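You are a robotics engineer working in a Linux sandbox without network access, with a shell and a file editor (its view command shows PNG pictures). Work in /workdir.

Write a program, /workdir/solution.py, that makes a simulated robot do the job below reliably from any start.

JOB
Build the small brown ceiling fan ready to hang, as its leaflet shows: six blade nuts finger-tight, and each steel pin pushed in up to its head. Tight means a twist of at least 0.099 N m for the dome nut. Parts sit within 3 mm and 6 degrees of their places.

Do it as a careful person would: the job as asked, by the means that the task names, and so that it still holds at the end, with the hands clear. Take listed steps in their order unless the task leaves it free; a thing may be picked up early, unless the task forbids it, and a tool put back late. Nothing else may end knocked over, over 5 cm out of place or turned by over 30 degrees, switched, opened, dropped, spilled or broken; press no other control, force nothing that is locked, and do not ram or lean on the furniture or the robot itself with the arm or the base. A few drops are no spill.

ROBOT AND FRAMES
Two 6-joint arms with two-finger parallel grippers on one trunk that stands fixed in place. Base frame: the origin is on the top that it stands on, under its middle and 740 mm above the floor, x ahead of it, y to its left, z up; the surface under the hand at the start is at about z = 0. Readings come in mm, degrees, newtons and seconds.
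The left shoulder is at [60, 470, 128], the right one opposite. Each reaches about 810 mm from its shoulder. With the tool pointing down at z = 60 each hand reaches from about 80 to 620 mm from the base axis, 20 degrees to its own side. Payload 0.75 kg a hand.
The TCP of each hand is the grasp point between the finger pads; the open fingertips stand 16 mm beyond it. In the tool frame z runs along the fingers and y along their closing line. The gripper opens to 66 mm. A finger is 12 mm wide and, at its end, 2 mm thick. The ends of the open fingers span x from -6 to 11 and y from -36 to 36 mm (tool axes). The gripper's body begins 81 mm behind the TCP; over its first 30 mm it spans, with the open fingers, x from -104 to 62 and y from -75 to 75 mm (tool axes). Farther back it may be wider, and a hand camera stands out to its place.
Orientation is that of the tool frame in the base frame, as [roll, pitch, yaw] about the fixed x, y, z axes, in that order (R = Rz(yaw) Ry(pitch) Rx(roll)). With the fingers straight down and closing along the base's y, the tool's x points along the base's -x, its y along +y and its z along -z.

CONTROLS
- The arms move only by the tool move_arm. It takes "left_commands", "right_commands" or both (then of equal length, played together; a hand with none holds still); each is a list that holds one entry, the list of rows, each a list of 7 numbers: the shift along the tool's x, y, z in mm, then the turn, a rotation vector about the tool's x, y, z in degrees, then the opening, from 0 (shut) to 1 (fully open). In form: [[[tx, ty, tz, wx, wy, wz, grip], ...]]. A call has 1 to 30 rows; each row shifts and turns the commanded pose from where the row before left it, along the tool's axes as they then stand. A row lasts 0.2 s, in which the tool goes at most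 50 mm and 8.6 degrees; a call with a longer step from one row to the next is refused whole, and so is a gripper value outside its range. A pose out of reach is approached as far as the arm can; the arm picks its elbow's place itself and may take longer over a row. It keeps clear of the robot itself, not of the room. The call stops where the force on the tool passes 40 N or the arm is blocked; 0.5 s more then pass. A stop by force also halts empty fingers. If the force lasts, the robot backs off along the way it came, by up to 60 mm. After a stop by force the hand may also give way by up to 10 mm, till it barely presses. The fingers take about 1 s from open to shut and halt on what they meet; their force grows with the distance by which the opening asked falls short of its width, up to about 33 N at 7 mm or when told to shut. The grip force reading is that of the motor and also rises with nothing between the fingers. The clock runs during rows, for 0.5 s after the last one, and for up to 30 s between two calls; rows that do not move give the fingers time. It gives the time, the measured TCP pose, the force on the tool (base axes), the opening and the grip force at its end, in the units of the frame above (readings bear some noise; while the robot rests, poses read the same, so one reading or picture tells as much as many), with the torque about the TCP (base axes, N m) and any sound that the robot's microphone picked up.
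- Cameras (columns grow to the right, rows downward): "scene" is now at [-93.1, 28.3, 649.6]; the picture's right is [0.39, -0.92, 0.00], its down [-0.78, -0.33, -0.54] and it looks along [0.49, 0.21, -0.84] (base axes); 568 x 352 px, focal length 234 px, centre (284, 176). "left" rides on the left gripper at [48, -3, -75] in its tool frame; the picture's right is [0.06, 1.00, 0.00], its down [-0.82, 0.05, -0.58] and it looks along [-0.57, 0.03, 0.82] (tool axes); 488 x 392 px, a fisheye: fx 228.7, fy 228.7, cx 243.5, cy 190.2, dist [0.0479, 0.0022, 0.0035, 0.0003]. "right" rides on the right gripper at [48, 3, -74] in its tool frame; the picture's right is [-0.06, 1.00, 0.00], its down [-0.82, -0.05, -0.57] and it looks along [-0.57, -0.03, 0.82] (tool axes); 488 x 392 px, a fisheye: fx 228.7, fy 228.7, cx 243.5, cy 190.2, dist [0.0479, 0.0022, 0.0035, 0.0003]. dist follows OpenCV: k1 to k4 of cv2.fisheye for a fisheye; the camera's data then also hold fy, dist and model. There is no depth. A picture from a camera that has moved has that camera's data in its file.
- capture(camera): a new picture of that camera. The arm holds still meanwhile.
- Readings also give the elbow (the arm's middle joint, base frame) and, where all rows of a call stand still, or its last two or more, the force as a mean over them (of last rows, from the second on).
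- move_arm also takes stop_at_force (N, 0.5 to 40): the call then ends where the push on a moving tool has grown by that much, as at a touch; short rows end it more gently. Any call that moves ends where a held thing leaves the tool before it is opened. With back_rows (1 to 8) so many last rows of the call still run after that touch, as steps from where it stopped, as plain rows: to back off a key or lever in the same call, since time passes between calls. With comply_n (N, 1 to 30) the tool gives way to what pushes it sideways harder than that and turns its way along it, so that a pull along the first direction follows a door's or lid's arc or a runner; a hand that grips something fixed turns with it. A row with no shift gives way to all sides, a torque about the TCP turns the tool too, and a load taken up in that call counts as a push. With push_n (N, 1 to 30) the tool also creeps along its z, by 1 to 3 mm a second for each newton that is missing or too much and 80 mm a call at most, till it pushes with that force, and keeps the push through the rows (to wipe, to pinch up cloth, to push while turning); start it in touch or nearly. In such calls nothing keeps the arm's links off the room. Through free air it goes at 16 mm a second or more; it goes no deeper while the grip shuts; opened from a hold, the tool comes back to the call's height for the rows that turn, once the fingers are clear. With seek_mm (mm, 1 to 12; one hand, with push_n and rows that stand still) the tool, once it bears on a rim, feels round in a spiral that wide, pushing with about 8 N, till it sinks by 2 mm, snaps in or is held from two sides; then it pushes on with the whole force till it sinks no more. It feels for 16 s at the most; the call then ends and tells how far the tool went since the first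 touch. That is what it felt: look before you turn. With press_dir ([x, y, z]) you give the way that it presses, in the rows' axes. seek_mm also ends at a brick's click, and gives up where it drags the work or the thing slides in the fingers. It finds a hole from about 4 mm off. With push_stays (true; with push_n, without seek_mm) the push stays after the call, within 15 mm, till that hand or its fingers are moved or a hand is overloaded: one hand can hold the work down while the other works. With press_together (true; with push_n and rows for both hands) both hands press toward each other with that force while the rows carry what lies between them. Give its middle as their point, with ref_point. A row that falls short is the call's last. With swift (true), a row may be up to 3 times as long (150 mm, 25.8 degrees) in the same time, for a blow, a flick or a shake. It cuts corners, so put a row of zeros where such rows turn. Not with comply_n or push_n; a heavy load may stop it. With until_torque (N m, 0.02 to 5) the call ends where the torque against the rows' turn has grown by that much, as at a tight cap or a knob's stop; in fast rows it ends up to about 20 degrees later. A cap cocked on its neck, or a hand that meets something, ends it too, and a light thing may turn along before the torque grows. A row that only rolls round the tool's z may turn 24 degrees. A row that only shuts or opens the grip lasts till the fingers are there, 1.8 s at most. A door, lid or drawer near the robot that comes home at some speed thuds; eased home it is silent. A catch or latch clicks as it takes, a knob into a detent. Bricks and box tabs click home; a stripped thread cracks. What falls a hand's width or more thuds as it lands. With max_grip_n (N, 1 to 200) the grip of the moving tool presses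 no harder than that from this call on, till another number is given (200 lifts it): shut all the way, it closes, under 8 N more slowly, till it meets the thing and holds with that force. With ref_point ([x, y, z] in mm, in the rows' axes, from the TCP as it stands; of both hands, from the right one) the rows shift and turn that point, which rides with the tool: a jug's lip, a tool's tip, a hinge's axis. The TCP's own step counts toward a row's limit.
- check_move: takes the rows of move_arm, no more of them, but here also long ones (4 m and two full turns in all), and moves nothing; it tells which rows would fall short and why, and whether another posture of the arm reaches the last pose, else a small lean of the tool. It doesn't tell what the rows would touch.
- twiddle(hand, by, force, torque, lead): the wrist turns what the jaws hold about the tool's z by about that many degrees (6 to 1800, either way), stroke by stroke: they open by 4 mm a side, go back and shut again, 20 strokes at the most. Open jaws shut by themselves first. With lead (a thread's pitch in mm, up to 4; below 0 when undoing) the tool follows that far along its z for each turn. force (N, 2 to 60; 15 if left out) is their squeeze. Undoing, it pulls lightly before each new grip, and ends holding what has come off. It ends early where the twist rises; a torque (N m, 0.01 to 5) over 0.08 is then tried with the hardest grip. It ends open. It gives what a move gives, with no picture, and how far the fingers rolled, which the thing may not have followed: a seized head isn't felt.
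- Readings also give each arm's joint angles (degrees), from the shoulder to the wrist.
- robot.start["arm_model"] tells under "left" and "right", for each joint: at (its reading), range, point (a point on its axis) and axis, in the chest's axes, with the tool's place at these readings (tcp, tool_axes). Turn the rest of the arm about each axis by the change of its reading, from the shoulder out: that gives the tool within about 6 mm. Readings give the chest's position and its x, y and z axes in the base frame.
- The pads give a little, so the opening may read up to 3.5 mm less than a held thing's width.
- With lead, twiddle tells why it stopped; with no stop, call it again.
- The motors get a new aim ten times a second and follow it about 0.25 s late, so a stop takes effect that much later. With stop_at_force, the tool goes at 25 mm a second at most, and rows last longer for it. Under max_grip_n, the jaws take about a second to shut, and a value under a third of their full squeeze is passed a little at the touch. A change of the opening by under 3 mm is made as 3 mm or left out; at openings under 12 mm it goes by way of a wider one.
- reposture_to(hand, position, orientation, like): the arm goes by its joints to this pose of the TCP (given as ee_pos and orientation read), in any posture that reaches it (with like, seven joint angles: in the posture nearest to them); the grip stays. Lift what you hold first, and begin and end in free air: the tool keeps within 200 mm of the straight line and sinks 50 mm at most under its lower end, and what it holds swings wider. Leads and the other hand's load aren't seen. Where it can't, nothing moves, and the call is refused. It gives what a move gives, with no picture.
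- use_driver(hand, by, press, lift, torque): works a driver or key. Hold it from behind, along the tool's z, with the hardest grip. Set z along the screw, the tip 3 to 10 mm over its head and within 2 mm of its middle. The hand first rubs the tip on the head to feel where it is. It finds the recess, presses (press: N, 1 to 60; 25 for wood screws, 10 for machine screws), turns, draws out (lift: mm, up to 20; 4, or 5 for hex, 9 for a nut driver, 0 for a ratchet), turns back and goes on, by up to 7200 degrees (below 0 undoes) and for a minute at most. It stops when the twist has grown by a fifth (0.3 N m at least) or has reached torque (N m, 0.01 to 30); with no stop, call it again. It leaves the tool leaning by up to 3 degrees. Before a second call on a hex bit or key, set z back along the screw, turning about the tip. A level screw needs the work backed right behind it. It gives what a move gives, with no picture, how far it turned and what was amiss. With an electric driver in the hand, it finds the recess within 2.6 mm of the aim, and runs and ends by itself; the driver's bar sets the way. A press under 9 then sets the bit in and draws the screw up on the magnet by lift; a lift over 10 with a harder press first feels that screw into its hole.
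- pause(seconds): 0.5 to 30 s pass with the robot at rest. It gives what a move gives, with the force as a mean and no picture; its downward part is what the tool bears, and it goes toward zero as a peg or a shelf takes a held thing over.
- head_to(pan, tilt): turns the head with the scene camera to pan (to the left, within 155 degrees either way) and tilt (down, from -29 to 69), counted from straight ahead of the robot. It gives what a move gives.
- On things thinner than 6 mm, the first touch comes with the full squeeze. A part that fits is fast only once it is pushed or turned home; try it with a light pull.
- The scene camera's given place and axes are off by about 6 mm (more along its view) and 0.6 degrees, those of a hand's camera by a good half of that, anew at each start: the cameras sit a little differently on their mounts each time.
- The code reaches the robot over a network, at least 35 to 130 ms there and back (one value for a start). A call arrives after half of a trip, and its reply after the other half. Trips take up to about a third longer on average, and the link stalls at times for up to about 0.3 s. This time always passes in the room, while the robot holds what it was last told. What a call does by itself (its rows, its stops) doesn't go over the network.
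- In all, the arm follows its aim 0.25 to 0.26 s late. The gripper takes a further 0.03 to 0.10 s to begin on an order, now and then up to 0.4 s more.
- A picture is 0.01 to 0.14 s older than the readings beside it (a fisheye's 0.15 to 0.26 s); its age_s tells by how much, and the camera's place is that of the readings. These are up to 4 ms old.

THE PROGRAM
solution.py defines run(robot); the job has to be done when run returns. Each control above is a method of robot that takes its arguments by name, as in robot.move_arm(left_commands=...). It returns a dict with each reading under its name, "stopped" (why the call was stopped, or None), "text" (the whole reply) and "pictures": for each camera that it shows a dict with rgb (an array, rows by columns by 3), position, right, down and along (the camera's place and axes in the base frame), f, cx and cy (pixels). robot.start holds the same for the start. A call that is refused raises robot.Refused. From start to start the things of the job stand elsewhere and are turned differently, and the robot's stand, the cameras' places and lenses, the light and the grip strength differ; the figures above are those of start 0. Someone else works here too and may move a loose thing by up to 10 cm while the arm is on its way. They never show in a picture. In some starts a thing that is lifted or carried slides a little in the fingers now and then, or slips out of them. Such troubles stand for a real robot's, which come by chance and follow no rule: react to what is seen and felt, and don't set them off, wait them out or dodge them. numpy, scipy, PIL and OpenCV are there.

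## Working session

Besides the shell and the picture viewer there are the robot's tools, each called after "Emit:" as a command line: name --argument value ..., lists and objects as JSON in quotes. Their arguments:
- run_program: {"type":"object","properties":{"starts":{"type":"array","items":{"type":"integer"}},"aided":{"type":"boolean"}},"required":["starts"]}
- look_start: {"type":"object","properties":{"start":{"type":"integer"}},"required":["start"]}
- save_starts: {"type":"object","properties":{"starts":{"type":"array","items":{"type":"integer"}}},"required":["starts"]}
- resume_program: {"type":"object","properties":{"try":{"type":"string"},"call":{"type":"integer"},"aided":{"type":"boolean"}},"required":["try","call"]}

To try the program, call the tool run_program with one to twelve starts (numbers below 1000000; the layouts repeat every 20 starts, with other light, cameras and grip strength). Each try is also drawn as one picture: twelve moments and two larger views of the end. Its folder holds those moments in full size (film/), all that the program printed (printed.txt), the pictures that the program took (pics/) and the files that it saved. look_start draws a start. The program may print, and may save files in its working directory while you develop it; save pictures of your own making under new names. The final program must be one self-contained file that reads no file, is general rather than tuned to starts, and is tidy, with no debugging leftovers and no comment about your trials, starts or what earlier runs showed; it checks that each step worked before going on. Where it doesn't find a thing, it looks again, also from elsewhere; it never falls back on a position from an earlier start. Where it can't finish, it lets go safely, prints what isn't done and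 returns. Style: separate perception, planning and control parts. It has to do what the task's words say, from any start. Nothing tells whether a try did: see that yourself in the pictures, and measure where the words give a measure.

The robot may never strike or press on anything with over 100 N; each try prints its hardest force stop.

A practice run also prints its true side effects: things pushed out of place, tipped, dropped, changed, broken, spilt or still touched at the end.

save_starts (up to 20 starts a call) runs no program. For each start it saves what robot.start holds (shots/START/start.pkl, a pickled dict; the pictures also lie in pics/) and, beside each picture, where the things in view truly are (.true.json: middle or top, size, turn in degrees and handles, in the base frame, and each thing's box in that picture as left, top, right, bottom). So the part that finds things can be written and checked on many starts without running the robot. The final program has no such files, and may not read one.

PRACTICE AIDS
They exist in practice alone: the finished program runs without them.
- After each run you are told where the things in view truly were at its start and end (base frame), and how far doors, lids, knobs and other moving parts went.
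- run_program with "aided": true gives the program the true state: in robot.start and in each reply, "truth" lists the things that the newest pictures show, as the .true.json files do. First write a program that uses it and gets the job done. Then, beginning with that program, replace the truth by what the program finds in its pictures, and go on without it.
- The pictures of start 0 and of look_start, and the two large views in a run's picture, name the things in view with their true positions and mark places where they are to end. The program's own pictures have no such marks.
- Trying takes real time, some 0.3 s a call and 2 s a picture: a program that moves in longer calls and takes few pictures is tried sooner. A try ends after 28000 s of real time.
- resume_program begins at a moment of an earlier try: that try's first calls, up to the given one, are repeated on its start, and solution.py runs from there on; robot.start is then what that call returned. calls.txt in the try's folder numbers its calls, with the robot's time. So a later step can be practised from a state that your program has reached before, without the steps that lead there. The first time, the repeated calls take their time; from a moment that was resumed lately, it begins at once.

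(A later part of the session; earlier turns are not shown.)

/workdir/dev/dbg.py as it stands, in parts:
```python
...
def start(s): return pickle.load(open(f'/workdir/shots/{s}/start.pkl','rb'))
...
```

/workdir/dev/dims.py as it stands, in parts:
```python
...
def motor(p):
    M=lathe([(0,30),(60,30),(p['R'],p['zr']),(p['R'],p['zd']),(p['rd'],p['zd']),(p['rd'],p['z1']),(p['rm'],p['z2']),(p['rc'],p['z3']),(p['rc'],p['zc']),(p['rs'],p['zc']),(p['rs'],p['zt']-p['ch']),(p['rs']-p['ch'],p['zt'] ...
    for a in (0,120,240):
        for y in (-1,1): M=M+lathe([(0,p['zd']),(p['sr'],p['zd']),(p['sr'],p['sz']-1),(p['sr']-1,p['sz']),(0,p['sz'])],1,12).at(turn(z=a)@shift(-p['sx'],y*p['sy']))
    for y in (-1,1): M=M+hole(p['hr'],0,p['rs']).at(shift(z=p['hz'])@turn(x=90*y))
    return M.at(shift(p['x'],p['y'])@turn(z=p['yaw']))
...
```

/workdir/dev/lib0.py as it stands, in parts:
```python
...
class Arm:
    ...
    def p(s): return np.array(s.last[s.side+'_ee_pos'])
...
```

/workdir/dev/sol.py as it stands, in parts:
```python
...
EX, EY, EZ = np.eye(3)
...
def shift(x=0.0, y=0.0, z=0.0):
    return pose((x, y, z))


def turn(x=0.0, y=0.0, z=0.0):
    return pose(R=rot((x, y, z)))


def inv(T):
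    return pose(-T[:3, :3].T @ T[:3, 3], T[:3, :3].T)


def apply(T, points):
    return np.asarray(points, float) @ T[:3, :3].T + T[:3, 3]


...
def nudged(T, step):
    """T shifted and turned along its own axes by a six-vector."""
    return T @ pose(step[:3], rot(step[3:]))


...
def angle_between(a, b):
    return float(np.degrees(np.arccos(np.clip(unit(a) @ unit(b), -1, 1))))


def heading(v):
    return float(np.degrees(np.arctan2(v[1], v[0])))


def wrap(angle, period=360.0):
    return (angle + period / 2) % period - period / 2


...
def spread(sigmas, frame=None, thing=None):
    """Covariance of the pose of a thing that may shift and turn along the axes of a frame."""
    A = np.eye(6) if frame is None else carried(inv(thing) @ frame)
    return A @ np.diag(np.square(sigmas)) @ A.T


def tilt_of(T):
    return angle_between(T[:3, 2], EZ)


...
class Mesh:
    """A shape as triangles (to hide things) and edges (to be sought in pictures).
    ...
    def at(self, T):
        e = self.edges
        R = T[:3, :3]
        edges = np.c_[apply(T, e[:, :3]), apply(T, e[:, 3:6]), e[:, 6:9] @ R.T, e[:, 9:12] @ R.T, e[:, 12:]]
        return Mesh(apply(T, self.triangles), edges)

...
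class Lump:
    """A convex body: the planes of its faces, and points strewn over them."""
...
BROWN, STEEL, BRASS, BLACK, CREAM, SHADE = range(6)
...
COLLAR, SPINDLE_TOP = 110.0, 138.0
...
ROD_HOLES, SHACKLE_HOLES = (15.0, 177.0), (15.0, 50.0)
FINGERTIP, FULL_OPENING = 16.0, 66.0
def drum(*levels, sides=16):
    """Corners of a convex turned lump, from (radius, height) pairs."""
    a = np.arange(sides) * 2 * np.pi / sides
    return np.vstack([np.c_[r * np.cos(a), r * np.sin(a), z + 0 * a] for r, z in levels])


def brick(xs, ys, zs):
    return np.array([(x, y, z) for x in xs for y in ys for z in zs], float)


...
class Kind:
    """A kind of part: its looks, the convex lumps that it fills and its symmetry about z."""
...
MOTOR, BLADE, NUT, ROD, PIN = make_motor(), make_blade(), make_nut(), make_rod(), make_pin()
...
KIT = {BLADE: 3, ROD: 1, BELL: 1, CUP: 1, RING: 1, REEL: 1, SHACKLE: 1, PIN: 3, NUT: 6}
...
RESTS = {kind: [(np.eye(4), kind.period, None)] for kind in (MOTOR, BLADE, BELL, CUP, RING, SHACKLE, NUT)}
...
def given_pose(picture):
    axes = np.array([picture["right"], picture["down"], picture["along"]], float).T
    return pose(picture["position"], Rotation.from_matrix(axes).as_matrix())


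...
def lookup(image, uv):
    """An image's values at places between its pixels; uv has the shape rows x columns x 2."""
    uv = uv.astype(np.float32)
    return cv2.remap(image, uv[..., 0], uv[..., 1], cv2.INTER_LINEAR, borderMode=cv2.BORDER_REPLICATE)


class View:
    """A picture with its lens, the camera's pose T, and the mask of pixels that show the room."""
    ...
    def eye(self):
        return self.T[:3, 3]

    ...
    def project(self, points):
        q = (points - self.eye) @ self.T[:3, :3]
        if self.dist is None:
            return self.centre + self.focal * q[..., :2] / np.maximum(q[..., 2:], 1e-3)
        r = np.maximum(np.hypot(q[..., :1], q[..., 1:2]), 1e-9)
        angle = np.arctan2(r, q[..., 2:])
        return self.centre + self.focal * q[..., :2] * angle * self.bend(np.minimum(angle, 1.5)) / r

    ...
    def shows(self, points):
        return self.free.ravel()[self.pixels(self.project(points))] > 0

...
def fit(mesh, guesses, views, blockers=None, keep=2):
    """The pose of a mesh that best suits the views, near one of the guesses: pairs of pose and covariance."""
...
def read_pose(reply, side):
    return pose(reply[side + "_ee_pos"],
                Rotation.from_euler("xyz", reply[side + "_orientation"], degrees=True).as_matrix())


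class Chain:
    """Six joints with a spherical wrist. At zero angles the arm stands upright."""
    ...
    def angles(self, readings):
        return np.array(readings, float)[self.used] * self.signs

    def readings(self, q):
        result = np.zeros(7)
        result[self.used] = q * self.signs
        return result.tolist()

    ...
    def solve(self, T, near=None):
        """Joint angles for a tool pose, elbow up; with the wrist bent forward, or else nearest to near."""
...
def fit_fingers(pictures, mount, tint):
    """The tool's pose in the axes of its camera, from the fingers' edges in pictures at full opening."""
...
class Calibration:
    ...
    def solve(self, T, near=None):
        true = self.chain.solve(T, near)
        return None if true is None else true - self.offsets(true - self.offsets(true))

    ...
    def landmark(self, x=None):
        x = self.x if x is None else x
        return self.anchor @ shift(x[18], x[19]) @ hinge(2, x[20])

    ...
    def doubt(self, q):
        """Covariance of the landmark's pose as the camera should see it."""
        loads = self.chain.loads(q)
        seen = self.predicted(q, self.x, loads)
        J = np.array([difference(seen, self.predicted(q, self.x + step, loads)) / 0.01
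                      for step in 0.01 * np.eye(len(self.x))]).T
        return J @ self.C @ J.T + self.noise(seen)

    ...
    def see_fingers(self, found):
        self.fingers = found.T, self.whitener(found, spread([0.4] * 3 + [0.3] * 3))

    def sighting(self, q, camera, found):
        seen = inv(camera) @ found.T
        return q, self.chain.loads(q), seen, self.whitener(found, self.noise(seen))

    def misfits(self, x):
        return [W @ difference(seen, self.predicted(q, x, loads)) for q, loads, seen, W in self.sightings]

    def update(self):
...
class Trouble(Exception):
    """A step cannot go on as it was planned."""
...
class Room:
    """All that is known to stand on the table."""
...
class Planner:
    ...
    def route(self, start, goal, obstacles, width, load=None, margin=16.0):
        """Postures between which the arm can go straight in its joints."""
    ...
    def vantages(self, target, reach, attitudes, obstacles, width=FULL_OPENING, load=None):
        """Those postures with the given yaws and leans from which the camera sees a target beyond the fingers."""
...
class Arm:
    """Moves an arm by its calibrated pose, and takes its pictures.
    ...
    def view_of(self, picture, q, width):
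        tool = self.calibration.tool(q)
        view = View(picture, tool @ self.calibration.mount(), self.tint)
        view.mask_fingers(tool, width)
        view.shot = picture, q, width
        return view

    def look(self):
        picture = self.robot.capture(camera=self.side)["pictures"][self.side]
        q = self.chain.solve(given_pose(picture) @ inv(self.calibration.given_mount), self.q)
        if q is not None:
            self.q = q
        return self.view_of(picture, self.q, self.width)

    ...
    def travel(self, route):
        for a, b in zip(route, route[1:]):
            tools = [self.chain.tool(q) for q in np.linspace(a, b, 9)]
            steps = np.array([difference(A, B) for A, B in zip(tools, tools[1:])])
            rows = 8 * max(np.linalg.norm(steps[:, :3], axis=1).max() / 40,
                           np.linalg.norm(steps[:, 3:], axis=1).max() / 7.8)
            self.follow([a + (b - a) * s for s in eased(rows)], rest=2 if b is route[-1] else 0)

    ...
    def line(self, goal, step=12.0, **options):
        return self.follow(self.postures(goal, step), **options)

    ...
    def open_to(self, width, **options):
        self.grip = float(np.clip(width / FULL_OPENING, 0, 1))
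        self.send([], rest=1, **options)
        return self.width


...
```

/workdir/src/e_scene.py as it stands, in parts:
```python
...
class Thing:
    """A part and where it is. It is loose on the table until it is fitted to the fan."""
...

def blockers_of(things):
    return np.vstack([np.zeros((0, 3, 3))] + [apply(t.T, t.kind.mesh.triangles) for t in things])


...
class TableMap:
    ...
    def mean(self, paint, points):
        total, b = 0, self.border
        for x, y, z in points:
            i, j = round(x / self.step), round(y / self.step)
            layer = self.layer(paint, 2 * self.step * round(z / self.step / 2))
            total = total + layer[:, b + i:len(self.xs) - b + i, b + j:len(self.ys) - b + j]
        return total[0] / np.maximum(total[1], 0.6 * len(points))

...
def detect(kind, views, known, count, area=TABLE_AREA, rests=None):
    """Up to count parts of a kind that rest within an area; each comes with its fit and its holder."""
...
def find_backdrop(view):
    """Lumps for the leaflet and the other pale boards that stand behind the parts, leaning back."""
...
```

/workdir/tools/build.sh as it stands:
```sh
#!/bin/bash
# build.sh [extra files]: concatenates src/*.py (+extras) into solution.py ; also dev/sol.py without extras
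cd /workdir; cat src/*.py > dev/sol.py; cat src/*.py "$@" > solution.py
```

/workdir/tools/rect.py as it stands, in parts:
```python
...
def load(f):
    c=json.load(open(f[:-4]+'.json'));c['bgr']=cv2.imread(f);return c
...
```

```bash
cd /workdir; df -h /workdir | tail -1; cat > src/i_survey.py <<'E'


# ======================================================================================
# The job: first getting to know the table and the arms
# ======================================================================================

def ranked(yaw, lean, yaws=range(-180, 180, 20), leans=(0, 15, 30, 45)):
    """Tool attitudes in the order of their nearness to the wanted one."""
    return sorted(itertools.product(yaws, leans), key=lambda a: abs(wrap(a[0] - yaw)) + 2.5 * abs(a[1] - lean))


class Workshop:
    """The two arms and what they know of the table."""

    def __init__(self, robot):
        self.robot = robot
        self.left, self.right = Arm(robot, "left"), Arm(robot, "right")
        self.room = Room([arm.chain.shoulder for arm in (self.left, self.right)])
        self.motor = None

    def move(self, arm, q, held=None, extra=()):
        """Take an arm to a posture along a free route."""
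        obstacles = self.room.obstacles([held and held.thing], extra)
        arm.travel(arm.planner.route(arm.q, q, obstacles, arm.width, held and held.skin))

    def look_at(self, arm, target, reach, attitudes, extra=()):
        """A picture of a place from the first attitude that can be had, or None."""
        obstacles = self.room.obstacles(extra=extra)
        for further in (0, 50, -50, 110):
            for q in arm.planner.vantages(target, reach + further, attitudes, obstacles, arm.width):
                self.move(arm, q, extra=extra)
                return arm.look()
        return None

    def find_fingers(self, arm):
        pictures = [self.robot.start["pictures"][arm.side]]
        for _ in range(3):
            found = fit_fingers(pictures[-1:], arm.calibration.given_mount, arm.tint)
            if found.support > 0.8:
                arm.calibration.see_fingers(found)
                arm.calibration.update()
                return
            arm.open_to(FULL_OPENING)
            arm.line(arm.tool @ turn(z=25))
            pictures.append(arm.look().shot[0])

    def sight_landmark(self, arm, view, kind, blockers=None):
        """Improve an arm's calibration by a picture of its landmark."""
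        calibration, q = arm.calibration, view.shot[1]
        found = fit(kind.mesh, [(calibration.landmark(), 2 * calibration.doubt(q))], [view], blockers, keep=3)
        if found.support > 0.55 and found.count > 120:
            calibration.sightings.append(calibration.sighting(q, view.T, found))
            calibration.update()

    def overview(self):
        """Find the motor and the boards behind the parts with the head's camera."""
        picture = self.robot.start["pictures"]["scene"]
        for pan in (10, 35, -15, None):
            view = View(picture, given_pose(picture))
            found = detect(MOTOR, [view], [], 1)
            if found:
                self.motor = Thing(MOTOR, level(found[0].T))
                self.motor.fitted = True
                self.room.things.append(self.motor)
                return view
            if pan is not None:
                self.robot.head_to(pan=pan, tilt=55)
                picture = self.robot.capture(camera="scene")["pictures"]["scene"]
        raise Trouble("the motor is not to be seen")

    def survey(self):
        arm, scene = self.left, self.overview()
        fixed = list(self.room.fixtures)
        self.room.fixtures += [(lump, shift(-20)) for lump in find_backdrop(scene)]
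        self.room.fixtures.append((Lump(brick((130, 560), (-400, 540), (0, 75)), 200), np.eye(4)))
        self.room.fixtures += [(Lump(drum((45, -20), (45, 215)), 100), found.T)
                               for found in detect(ROD, [scene], [self.motor], 2)]
        self.find_fingers(arm)
        arm.calibration.anchor = self.motor.T
        views, target = [], self.motor.T[:3, 3] + 65 * EZ
        for yaw, lean, reach in ((-40, 0, 300), (80, 0, 260), (20, 30, 290), (0, 45, 300), (-60, 30, 230),
                                 (-100, 45, 290), (-140, 15, 260), (-180, 0, 240)):
            views.append(self.look_at(arm, target, reach, ranked(yaw, lean)))
            if views[-1]:
                self.sight_landmark(arm, views[-1], MOTOR)
        if len(arm.calibration.sightings) < 5:
            raise Trouble("the hand's camera does not make out the motor")
        for x, y, yaw, lean in ((330, -110, -80, 30), (480, 140, -20, 15), (470, 370, 0, 15), (280, 380, -20, 0)):
            views.append(self.look_at(arm, (x, y, 0), 310, ranked(yaw, lean)))
        views = [arm.view_of(*view.shot) for view in views if view]
        self.room.fixtures = fixed
        self.motor.T = self.drilled(arm.calibration.landmark(), views)
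        for kind, count in KIT.items():
            self.admit(kind, detect(kind, views, self.room.things, count))
        whole = sum((t.kind.mesh.at(t.T) for t in self.room.things if t.kind.paint == BROWN), Mesh())
        error = fit(whole, [(np.eye(4), spread([6, 6, 12, 1, 1, 1], scene.T, np.eye(4)))], [scene])
        scene.T = inv(error.T) @ scene.T
        self.room.fixtures += [(lump, np.eye(4)) for lump in find_backdrop(scene)]
        return views

    def admit(self, kind, results):
        things = [Thing(kind, found.T) for found in results]
        self.room.things += things
        self.room.fixtures += [found.holder for found in results if found.holder]
        return things

    @staticmethod
    def drilled(T, views):
        """The motor's pose, turned so that its spindle's hole runs along y."""
        def darkness(yaw):
            total = 0
            for view, side in itertools.product(views, (-1, 1)):
                mouth = apply(T @ turn(z=yaw), (0, 7 * side, COLLAR + ROD_HOLES[0]))
                if angle_between(view.eye - mouth, mouth - apply(T, (0, 0, mouth[2]))) < 65 and view.shows(mouth):
                    light = lookup(view.colour, view.project(mouth + np.outer((0, -6, 6), EZ))[None])[0, :, 2]
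                    total += light[1:].mean() - light[0]
            return total
        return T @ turn(z=max((0, 120, 240), key=darkness))
E
python3 - <<'E'
s=open('/workdir/src/e_scene.py').read()
s=s.replace('''def blockers_of(''','''def level(T):
    """The nearest pose that stands upright on the table."""
    return shift(T[0, 3], T[1, 3]) @ turn(z=heading(T[:3, 0]))


def blockers_of(''')
open('/workdir/src/e_scene.py','w').write(s)
E
cat > dev/harness.py <<'E'


# ---------------- development harness (not part of the final program) ----------------
import pickle as _pk, time as _tm, os as _os, traceback as _tb
np.set_printoptions(precision=2, suppress=True, linewidth=200)
_G = globals()
class _P(_pk.Pickler):
    def persistent_id(s, o):
        if isinstance(o, Kind): return ('g', [k for k, v in _G.items() if v is o][0])
        if isinstance(o, type) and _G.get(o.__name__) is o and o.__module__ == Kind.__module__: return ('g', o.__name__)
        if isinstance(o, (Recorder, Replayer)): return ('robot', 0)
        if isinstance(o, Lump):
            for k, v in RESTS.items():
                for i, r in enumerate(v):
                    if r[2] is o: return ('lump', k.name, i)
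    def reducer_override(s, o):
        if not isinstance(o, type) and type(o).__module__ == Kind.__module__ and _G.get(type(o).__name__) is type(o):
            d = dict(o.__dict__)
            if isinstance(o, View): d['maps'] = {}
            return object.__new__, (type(o),), d
        return NotImplemented
def _load(f, robot):
    class U(_pk.Unpickler):
        def persistent_load(s, p):
            if p[0] == 'lump': return [v for k, v in RESTS.items() if k.name == p[1]][0][p[2]][2]
            return robot if p[0] == 'robot' else _G[p[1]]
    return U(open(f, 'rb')).load()
def _strip(r):
    r = dict(r)
    if r.get('pictures'): r['pictures'] = {c: {k: v for k, v in p.items() if k != 'rgb'} for c, p in r['pictures'].items()}
    return r
class Recorder:
    live = True
    def __init__(s, robot, n=0):
        s.r, s.start, s.Refused, s.n, s.log, s.wall = robot, robot.start, robot.Refused, n, {}, {}
        s.log['start'] = robot.start; s.truth = robot.start.get('truth'); s.t = 0
    def __getattr__(s, name):
        def call(**k):
            t = _tm.time()
            try: r = getattr(s.r, name)(**k)
            except s.Refused as e:
                print('REFUSED', name, e); raise
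            s.n += 1; s.log[s.n] = (name, k, _strip(r)); s.wall[name] = s.wall.get(name, 0) + _tm.time() - t
            s.truth = r.get('truth', s.truth); s.t = r.get('t', s.t)
            extra = [l for l in r.get('text', '').split('\n') if not l.startswith(('t:', 'left_', 'right_', 'chest', 'head pan', 'truth'))]
            if extra and name != 'capture': print('   #%d %s:' % (s.n, name), ' | '.join(extra)[:600])
            return r
        return call
    def save(s): _pk.dump(s.log, open('log.pkl', 'wb'))
class Replayer:
    live = False
    class Refused(Exception): pass
    def __init__(s, folder, n=0):
        s.f, s.n, s.log = folder, n, _pk.load(open(folder + '/log.pkl', 'rb')); s.start = s.log['start']; s.truth = None; s.t = 0; s.wall = {}
    def reply(s, n):
        r = dict(s.log[n][2])
        if r.get('pictures'): r['pictures'] = {c: {**p, 'rgb': cv2.imread('%s/pics/%03d_%s.png' % (s.f, n, c))[..., ::-1].copy()} for c, p in r['pictures'].items()}
        return r
    def __getattr__(s, name):
        def call(**k):
            if s.n + 1 not in s.log or s.log[s.n + 1][0] != name: raise EOFError('replay diverges at %d: %s' % (s.n + 1, name))
            s.n += 1; r = s.reply(s.n); s.truth = r.get('truth', s.truth); s.t = r.get('t', s.t)
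            return r
        return call
    def save(s): pass
def checkpoint(job, name):
    R = job.robot
    print('== %s  call %d  t %.0f  cpu %.0f  wall' % (name, R.n, R.t, _tm.process_time()), {k: round(v) for k, v in R.wall.items()}, flush=True)
    if R.live: _P(open('ck_%03d.pkl' % R.n, 'wb')).dump(job); R.save()
RESUME = None
def run(robot):
    R = Recorder(robot, RESUME[1] if RESUME else 0)
    try:
        job = None
        if RESUME: job = _load('/workdir/runs/%s/ck_%03d.pkl' % RESUME, R)
        experiment(R, job)
    except Exception: print(_tb.format_exc())
    finally: R.save(); print('calls', R.n, 't', R.t, 'cpu', round(_tm.process_time()), {k: round(v) for k, v in R.wall.items()})
E
cat > dev/x_survey.py <<'E'
def experiment(R, job):
    job = Workshop(R); views = job.survey()
    for t in job.room.things: print(t.kind.name, t.middle, round(heading(t.T[:3,0]),1), round(tilt_of(t.T),1))
    c = job.left.calibration; print(c.x, len(c.sightings), np.sqrt(np.mean(np.square(c.misfits(c.x)),0)))
    job.views = views
    checkpoint(job, 'surveyed')
E
tools/build.sh dev/harness.py dev/x_survey.py; python3 - <<'E'
exec(open('/workdir/dev/dbg.py').read())
import types
class Fake:
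    class Refused(Exception):pass
    def __init__(s,st): s.start=st;s.ch=Chain(st,'left');s.T=read_pose(st,'left');s.q=s.ch.angles(st['left_joint angles']);s.n=0
    def move_arm(s,left_commands):
        for r in left_commands[0]:
            assert np.linalg.norm(r[:3])<50 and np.linalg.norm(r[3:6])<8.6
            s.T=nudged(s.T,np.array(r[:6]));s.q=s.ch.solve(s.T,s.q);s.n+=1
        return {'stopped':None,'left_ee_pos':s.T[:3,3],'left_orientation':Rotation.from_matrix(s.T[:3,:3]).as_euler('xyz',degrees=True),'left_joint angles':s.ch.readings(s.q),'left_gripper_width':66}
    def capture(s,camera):
        print(s.n,s.T[:3,3].round(),s.q.round());p=dict(s.start['pictures']['left']);C=s.T@w.left.calibration.given_mount
        p.update(position=C[:3,3],right=C[:3,0],down=C[:3,1],along=C[:3,2]);return {'pictures':{'left':p}}
w=Workshop(Fake(start(0)));w.sight_landmark=lambda a,v,k:a.calibration.sightings.append(0)
t=time.time()
try: w.survey()
finally: print(time.time()-t)
E
```

```text
/dev/vda        252G  2.2G   79G   3% /
14 [311. 171. 284.] [-50.   7.  70.  -0. 102. -10.]
35 [335. 134. 244.] [ -51.   15.   66.    0.   98. -131.]
49 [214. 112. 234.] [ -81.    7.   85.   29.   93. -100.]
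58 [160. 152. 196.] [ -97.   -4.  113.   45.   82. -108.]
77 [291. 229. 188.] [-41. -22. 125. -12.  49.  24.]
93 [422. 299. 191.] [ -7.  17.  86. -41.  97. 116.]
104 [384. 198. 239.] [-33.  15.  70. -14.  99. 105.]
115 [352. 157. 221.] [-47.  14.  73.  -0.  93. 133.]
135 [303.  30. 180.] [-56.  11.  90. -15.  52.  30.]
149 [397. 170. 216.] [-45.   8.  83.   7.  74. -26.]
160 [382. 338. 206.] [-29.  -8. 105.  12.  75. -51.]
171 [247. 389. 226.] [-23. -29. 118.  -0.  92.  -3.]
10.719301700592041
```

```bash
cd /workdir && ls -la . src dev tools && wc -l src/*.py dev/harness.py dev/x_survey.py
```

```text
.:
total 120
drwxr-xr-x 10 agent agent  4096 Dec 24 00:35 .
drwxr-xr-x 22 root  root   4096 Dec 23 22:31 ..
drwxr-xr-x  2 agent agent  4096 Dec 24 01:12 dev
drwxr-xr-x  2 agent agent  4096 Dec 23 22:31 pics
drwxr-xr-x 13 agent agent  4096 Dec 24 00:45 runs
drwxr-xr-x 22 agent agent  4096 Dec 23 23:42 shots
-rw-r--r--  1 agent agent 73743 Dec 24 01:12 solution.py
drwxr-xr-x  2 agent agent  4096 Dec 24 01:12 src
drwxr-xr-x  3 agent agent  4096 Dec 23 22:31 start0
drwxr-xr-x  2 agent agent  4096 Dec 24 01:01 tools
drwxr-xr-x  2 agent agent  4096 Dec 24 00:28 view

dev:
total 450268
drwxr-xr-x  2 agent agent     4096 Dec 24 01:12 .
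drwxr-xr-x 10 agent agent     4096 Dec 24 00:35 ..
-rw-r--r--  1 agent agent 47653997 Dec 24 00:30 V0.pkl
-rw-r--r--  1 agent agent 34868049 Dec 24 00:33 V2.pkl
-rw-r--r--  1 agent agent 34868025 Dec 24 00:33 V3.pkl
-rw-r--r--  1 agent agent 48829647 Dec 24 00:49 V8.pkl
-rw-r--r--  1 agent agent 47653997 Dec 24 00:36 W0.pkl
-rw-r--r--  1 agent agent 34868025 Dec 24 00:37 W3.pkl
-rw-r--r--  1 agent agent 38363906 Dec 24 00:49 W8.pkl
-rw-r--r--  1 agent agent     1416 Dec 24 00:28 ba.py
-rw-r--r--  1 agent agent     2396 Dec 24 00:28 ba1.py
-rw-r--r--  1 agent agent     2371 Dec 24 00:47 ba1b.py
-rw-r--r--  1 agent agent     3414 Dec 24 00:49 ba2.py
-rw-r--r--  1 agent agent      242 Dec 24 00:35 colors.py
-rw-r--r--  1 agent agent      756 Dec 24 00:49 d2.py
-rw-r--r--  1 agent agent     1694 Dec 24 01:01 dbg.py
-rw-r--r--  1 agent agent     8382 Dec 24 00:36 dims.py
-rw-r--r--  1 agent agent     2612 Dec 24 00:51 fing.py
-rw-r--r--  1 agent agent     3928 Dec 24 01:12 harness.py
-rw-r--r--  1 agent agent     2283 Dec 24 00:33 kfit.py
-rw-r--r--  1 agent agent     1283 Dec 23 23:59 kin.py
-rw-r--r--  1 agent agent     1762 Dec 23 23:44 lib0.py
-rw-r--r--  1 agent agent    69476 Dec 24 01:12 sol.py
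-rw-r--r--  1 agent agent     1463 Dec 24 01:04 t_cal.py
-rw-r--r--  1 agent agent      709 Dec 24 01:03 t_fing.py
-rw-r--r--  1 agent agent      347 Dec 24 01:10 t_scene.py
-rw-r--r--  1 agent agent 49498689 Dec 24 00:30 tracks0.pkl
-rw-r--r--  1 agent agent 37273030 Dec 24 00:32 tracks2.pkl
-rw-r--r--  1 agent agent 36705817 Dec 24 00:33 tracks3.pkl
-rw-r--r--  1 agent agent 50311646 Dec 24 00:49 tracks8.pkl
-rw-r--r--  1 agent agent      339 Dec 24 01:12 x_survey.py

src:
total 92
drwxr-xr-x  2 agent agent  4096 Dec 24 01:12 .
drwxr-xr-x 10 agent agent  4096 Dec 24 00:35 ..
-rw-r--r--  1 agent agent  7866 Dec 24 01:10 a_geometry.py
-rw-r--r--  1 agent agent  8322 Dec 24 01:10 b_parts.py
-rw-r--r--  1 agent agent 16933 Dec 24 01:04 c_vision.py
-rw-r--r--  1 agent agent  8414 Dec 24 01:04 d_chain.py
-rw-r--r--  1 agent agent  7483 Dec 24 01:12 e_scene.py
-rw-r--r--  1 agent agent  7221 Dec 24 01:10 f_planning.py
-rw-r--r--  1 agent agent  7190 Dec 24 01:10 h_control.py
-rw-r--r--  1 agent agent  6047 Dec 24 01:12 i_survey.py

tools:
total 28
drwxr-xr-x  2 agent agent 4096 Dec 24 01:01 .
drwxr-xr-x 10 agent agent 4096 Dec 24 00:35 ..
-rwxr-xr-x  1 agent agent  192 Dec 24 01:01 build.sh
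-rw-r--r--  1 agent agent  607 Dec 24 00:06 crop.py
-rw-r--r--  1 agent agent  647 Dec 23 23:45 mont.py
-rw-r--r--  1 agent agent  805 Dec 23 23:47 rect.py
-rw-r--r--  1 agent agent  228 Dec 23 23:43 zoom.py
  232 src/a_geometry.py
  164 src/b_parts.py
  332 src/c_vision.py
  188 src/d_chain.py
  154 src/e_scene.py
  158 src/f_planning.py
  154 src/h_control.py
  118 src/i_survey.py
   78 dev/harness.py
    6 dev/x_survey.py
 1584 total
```

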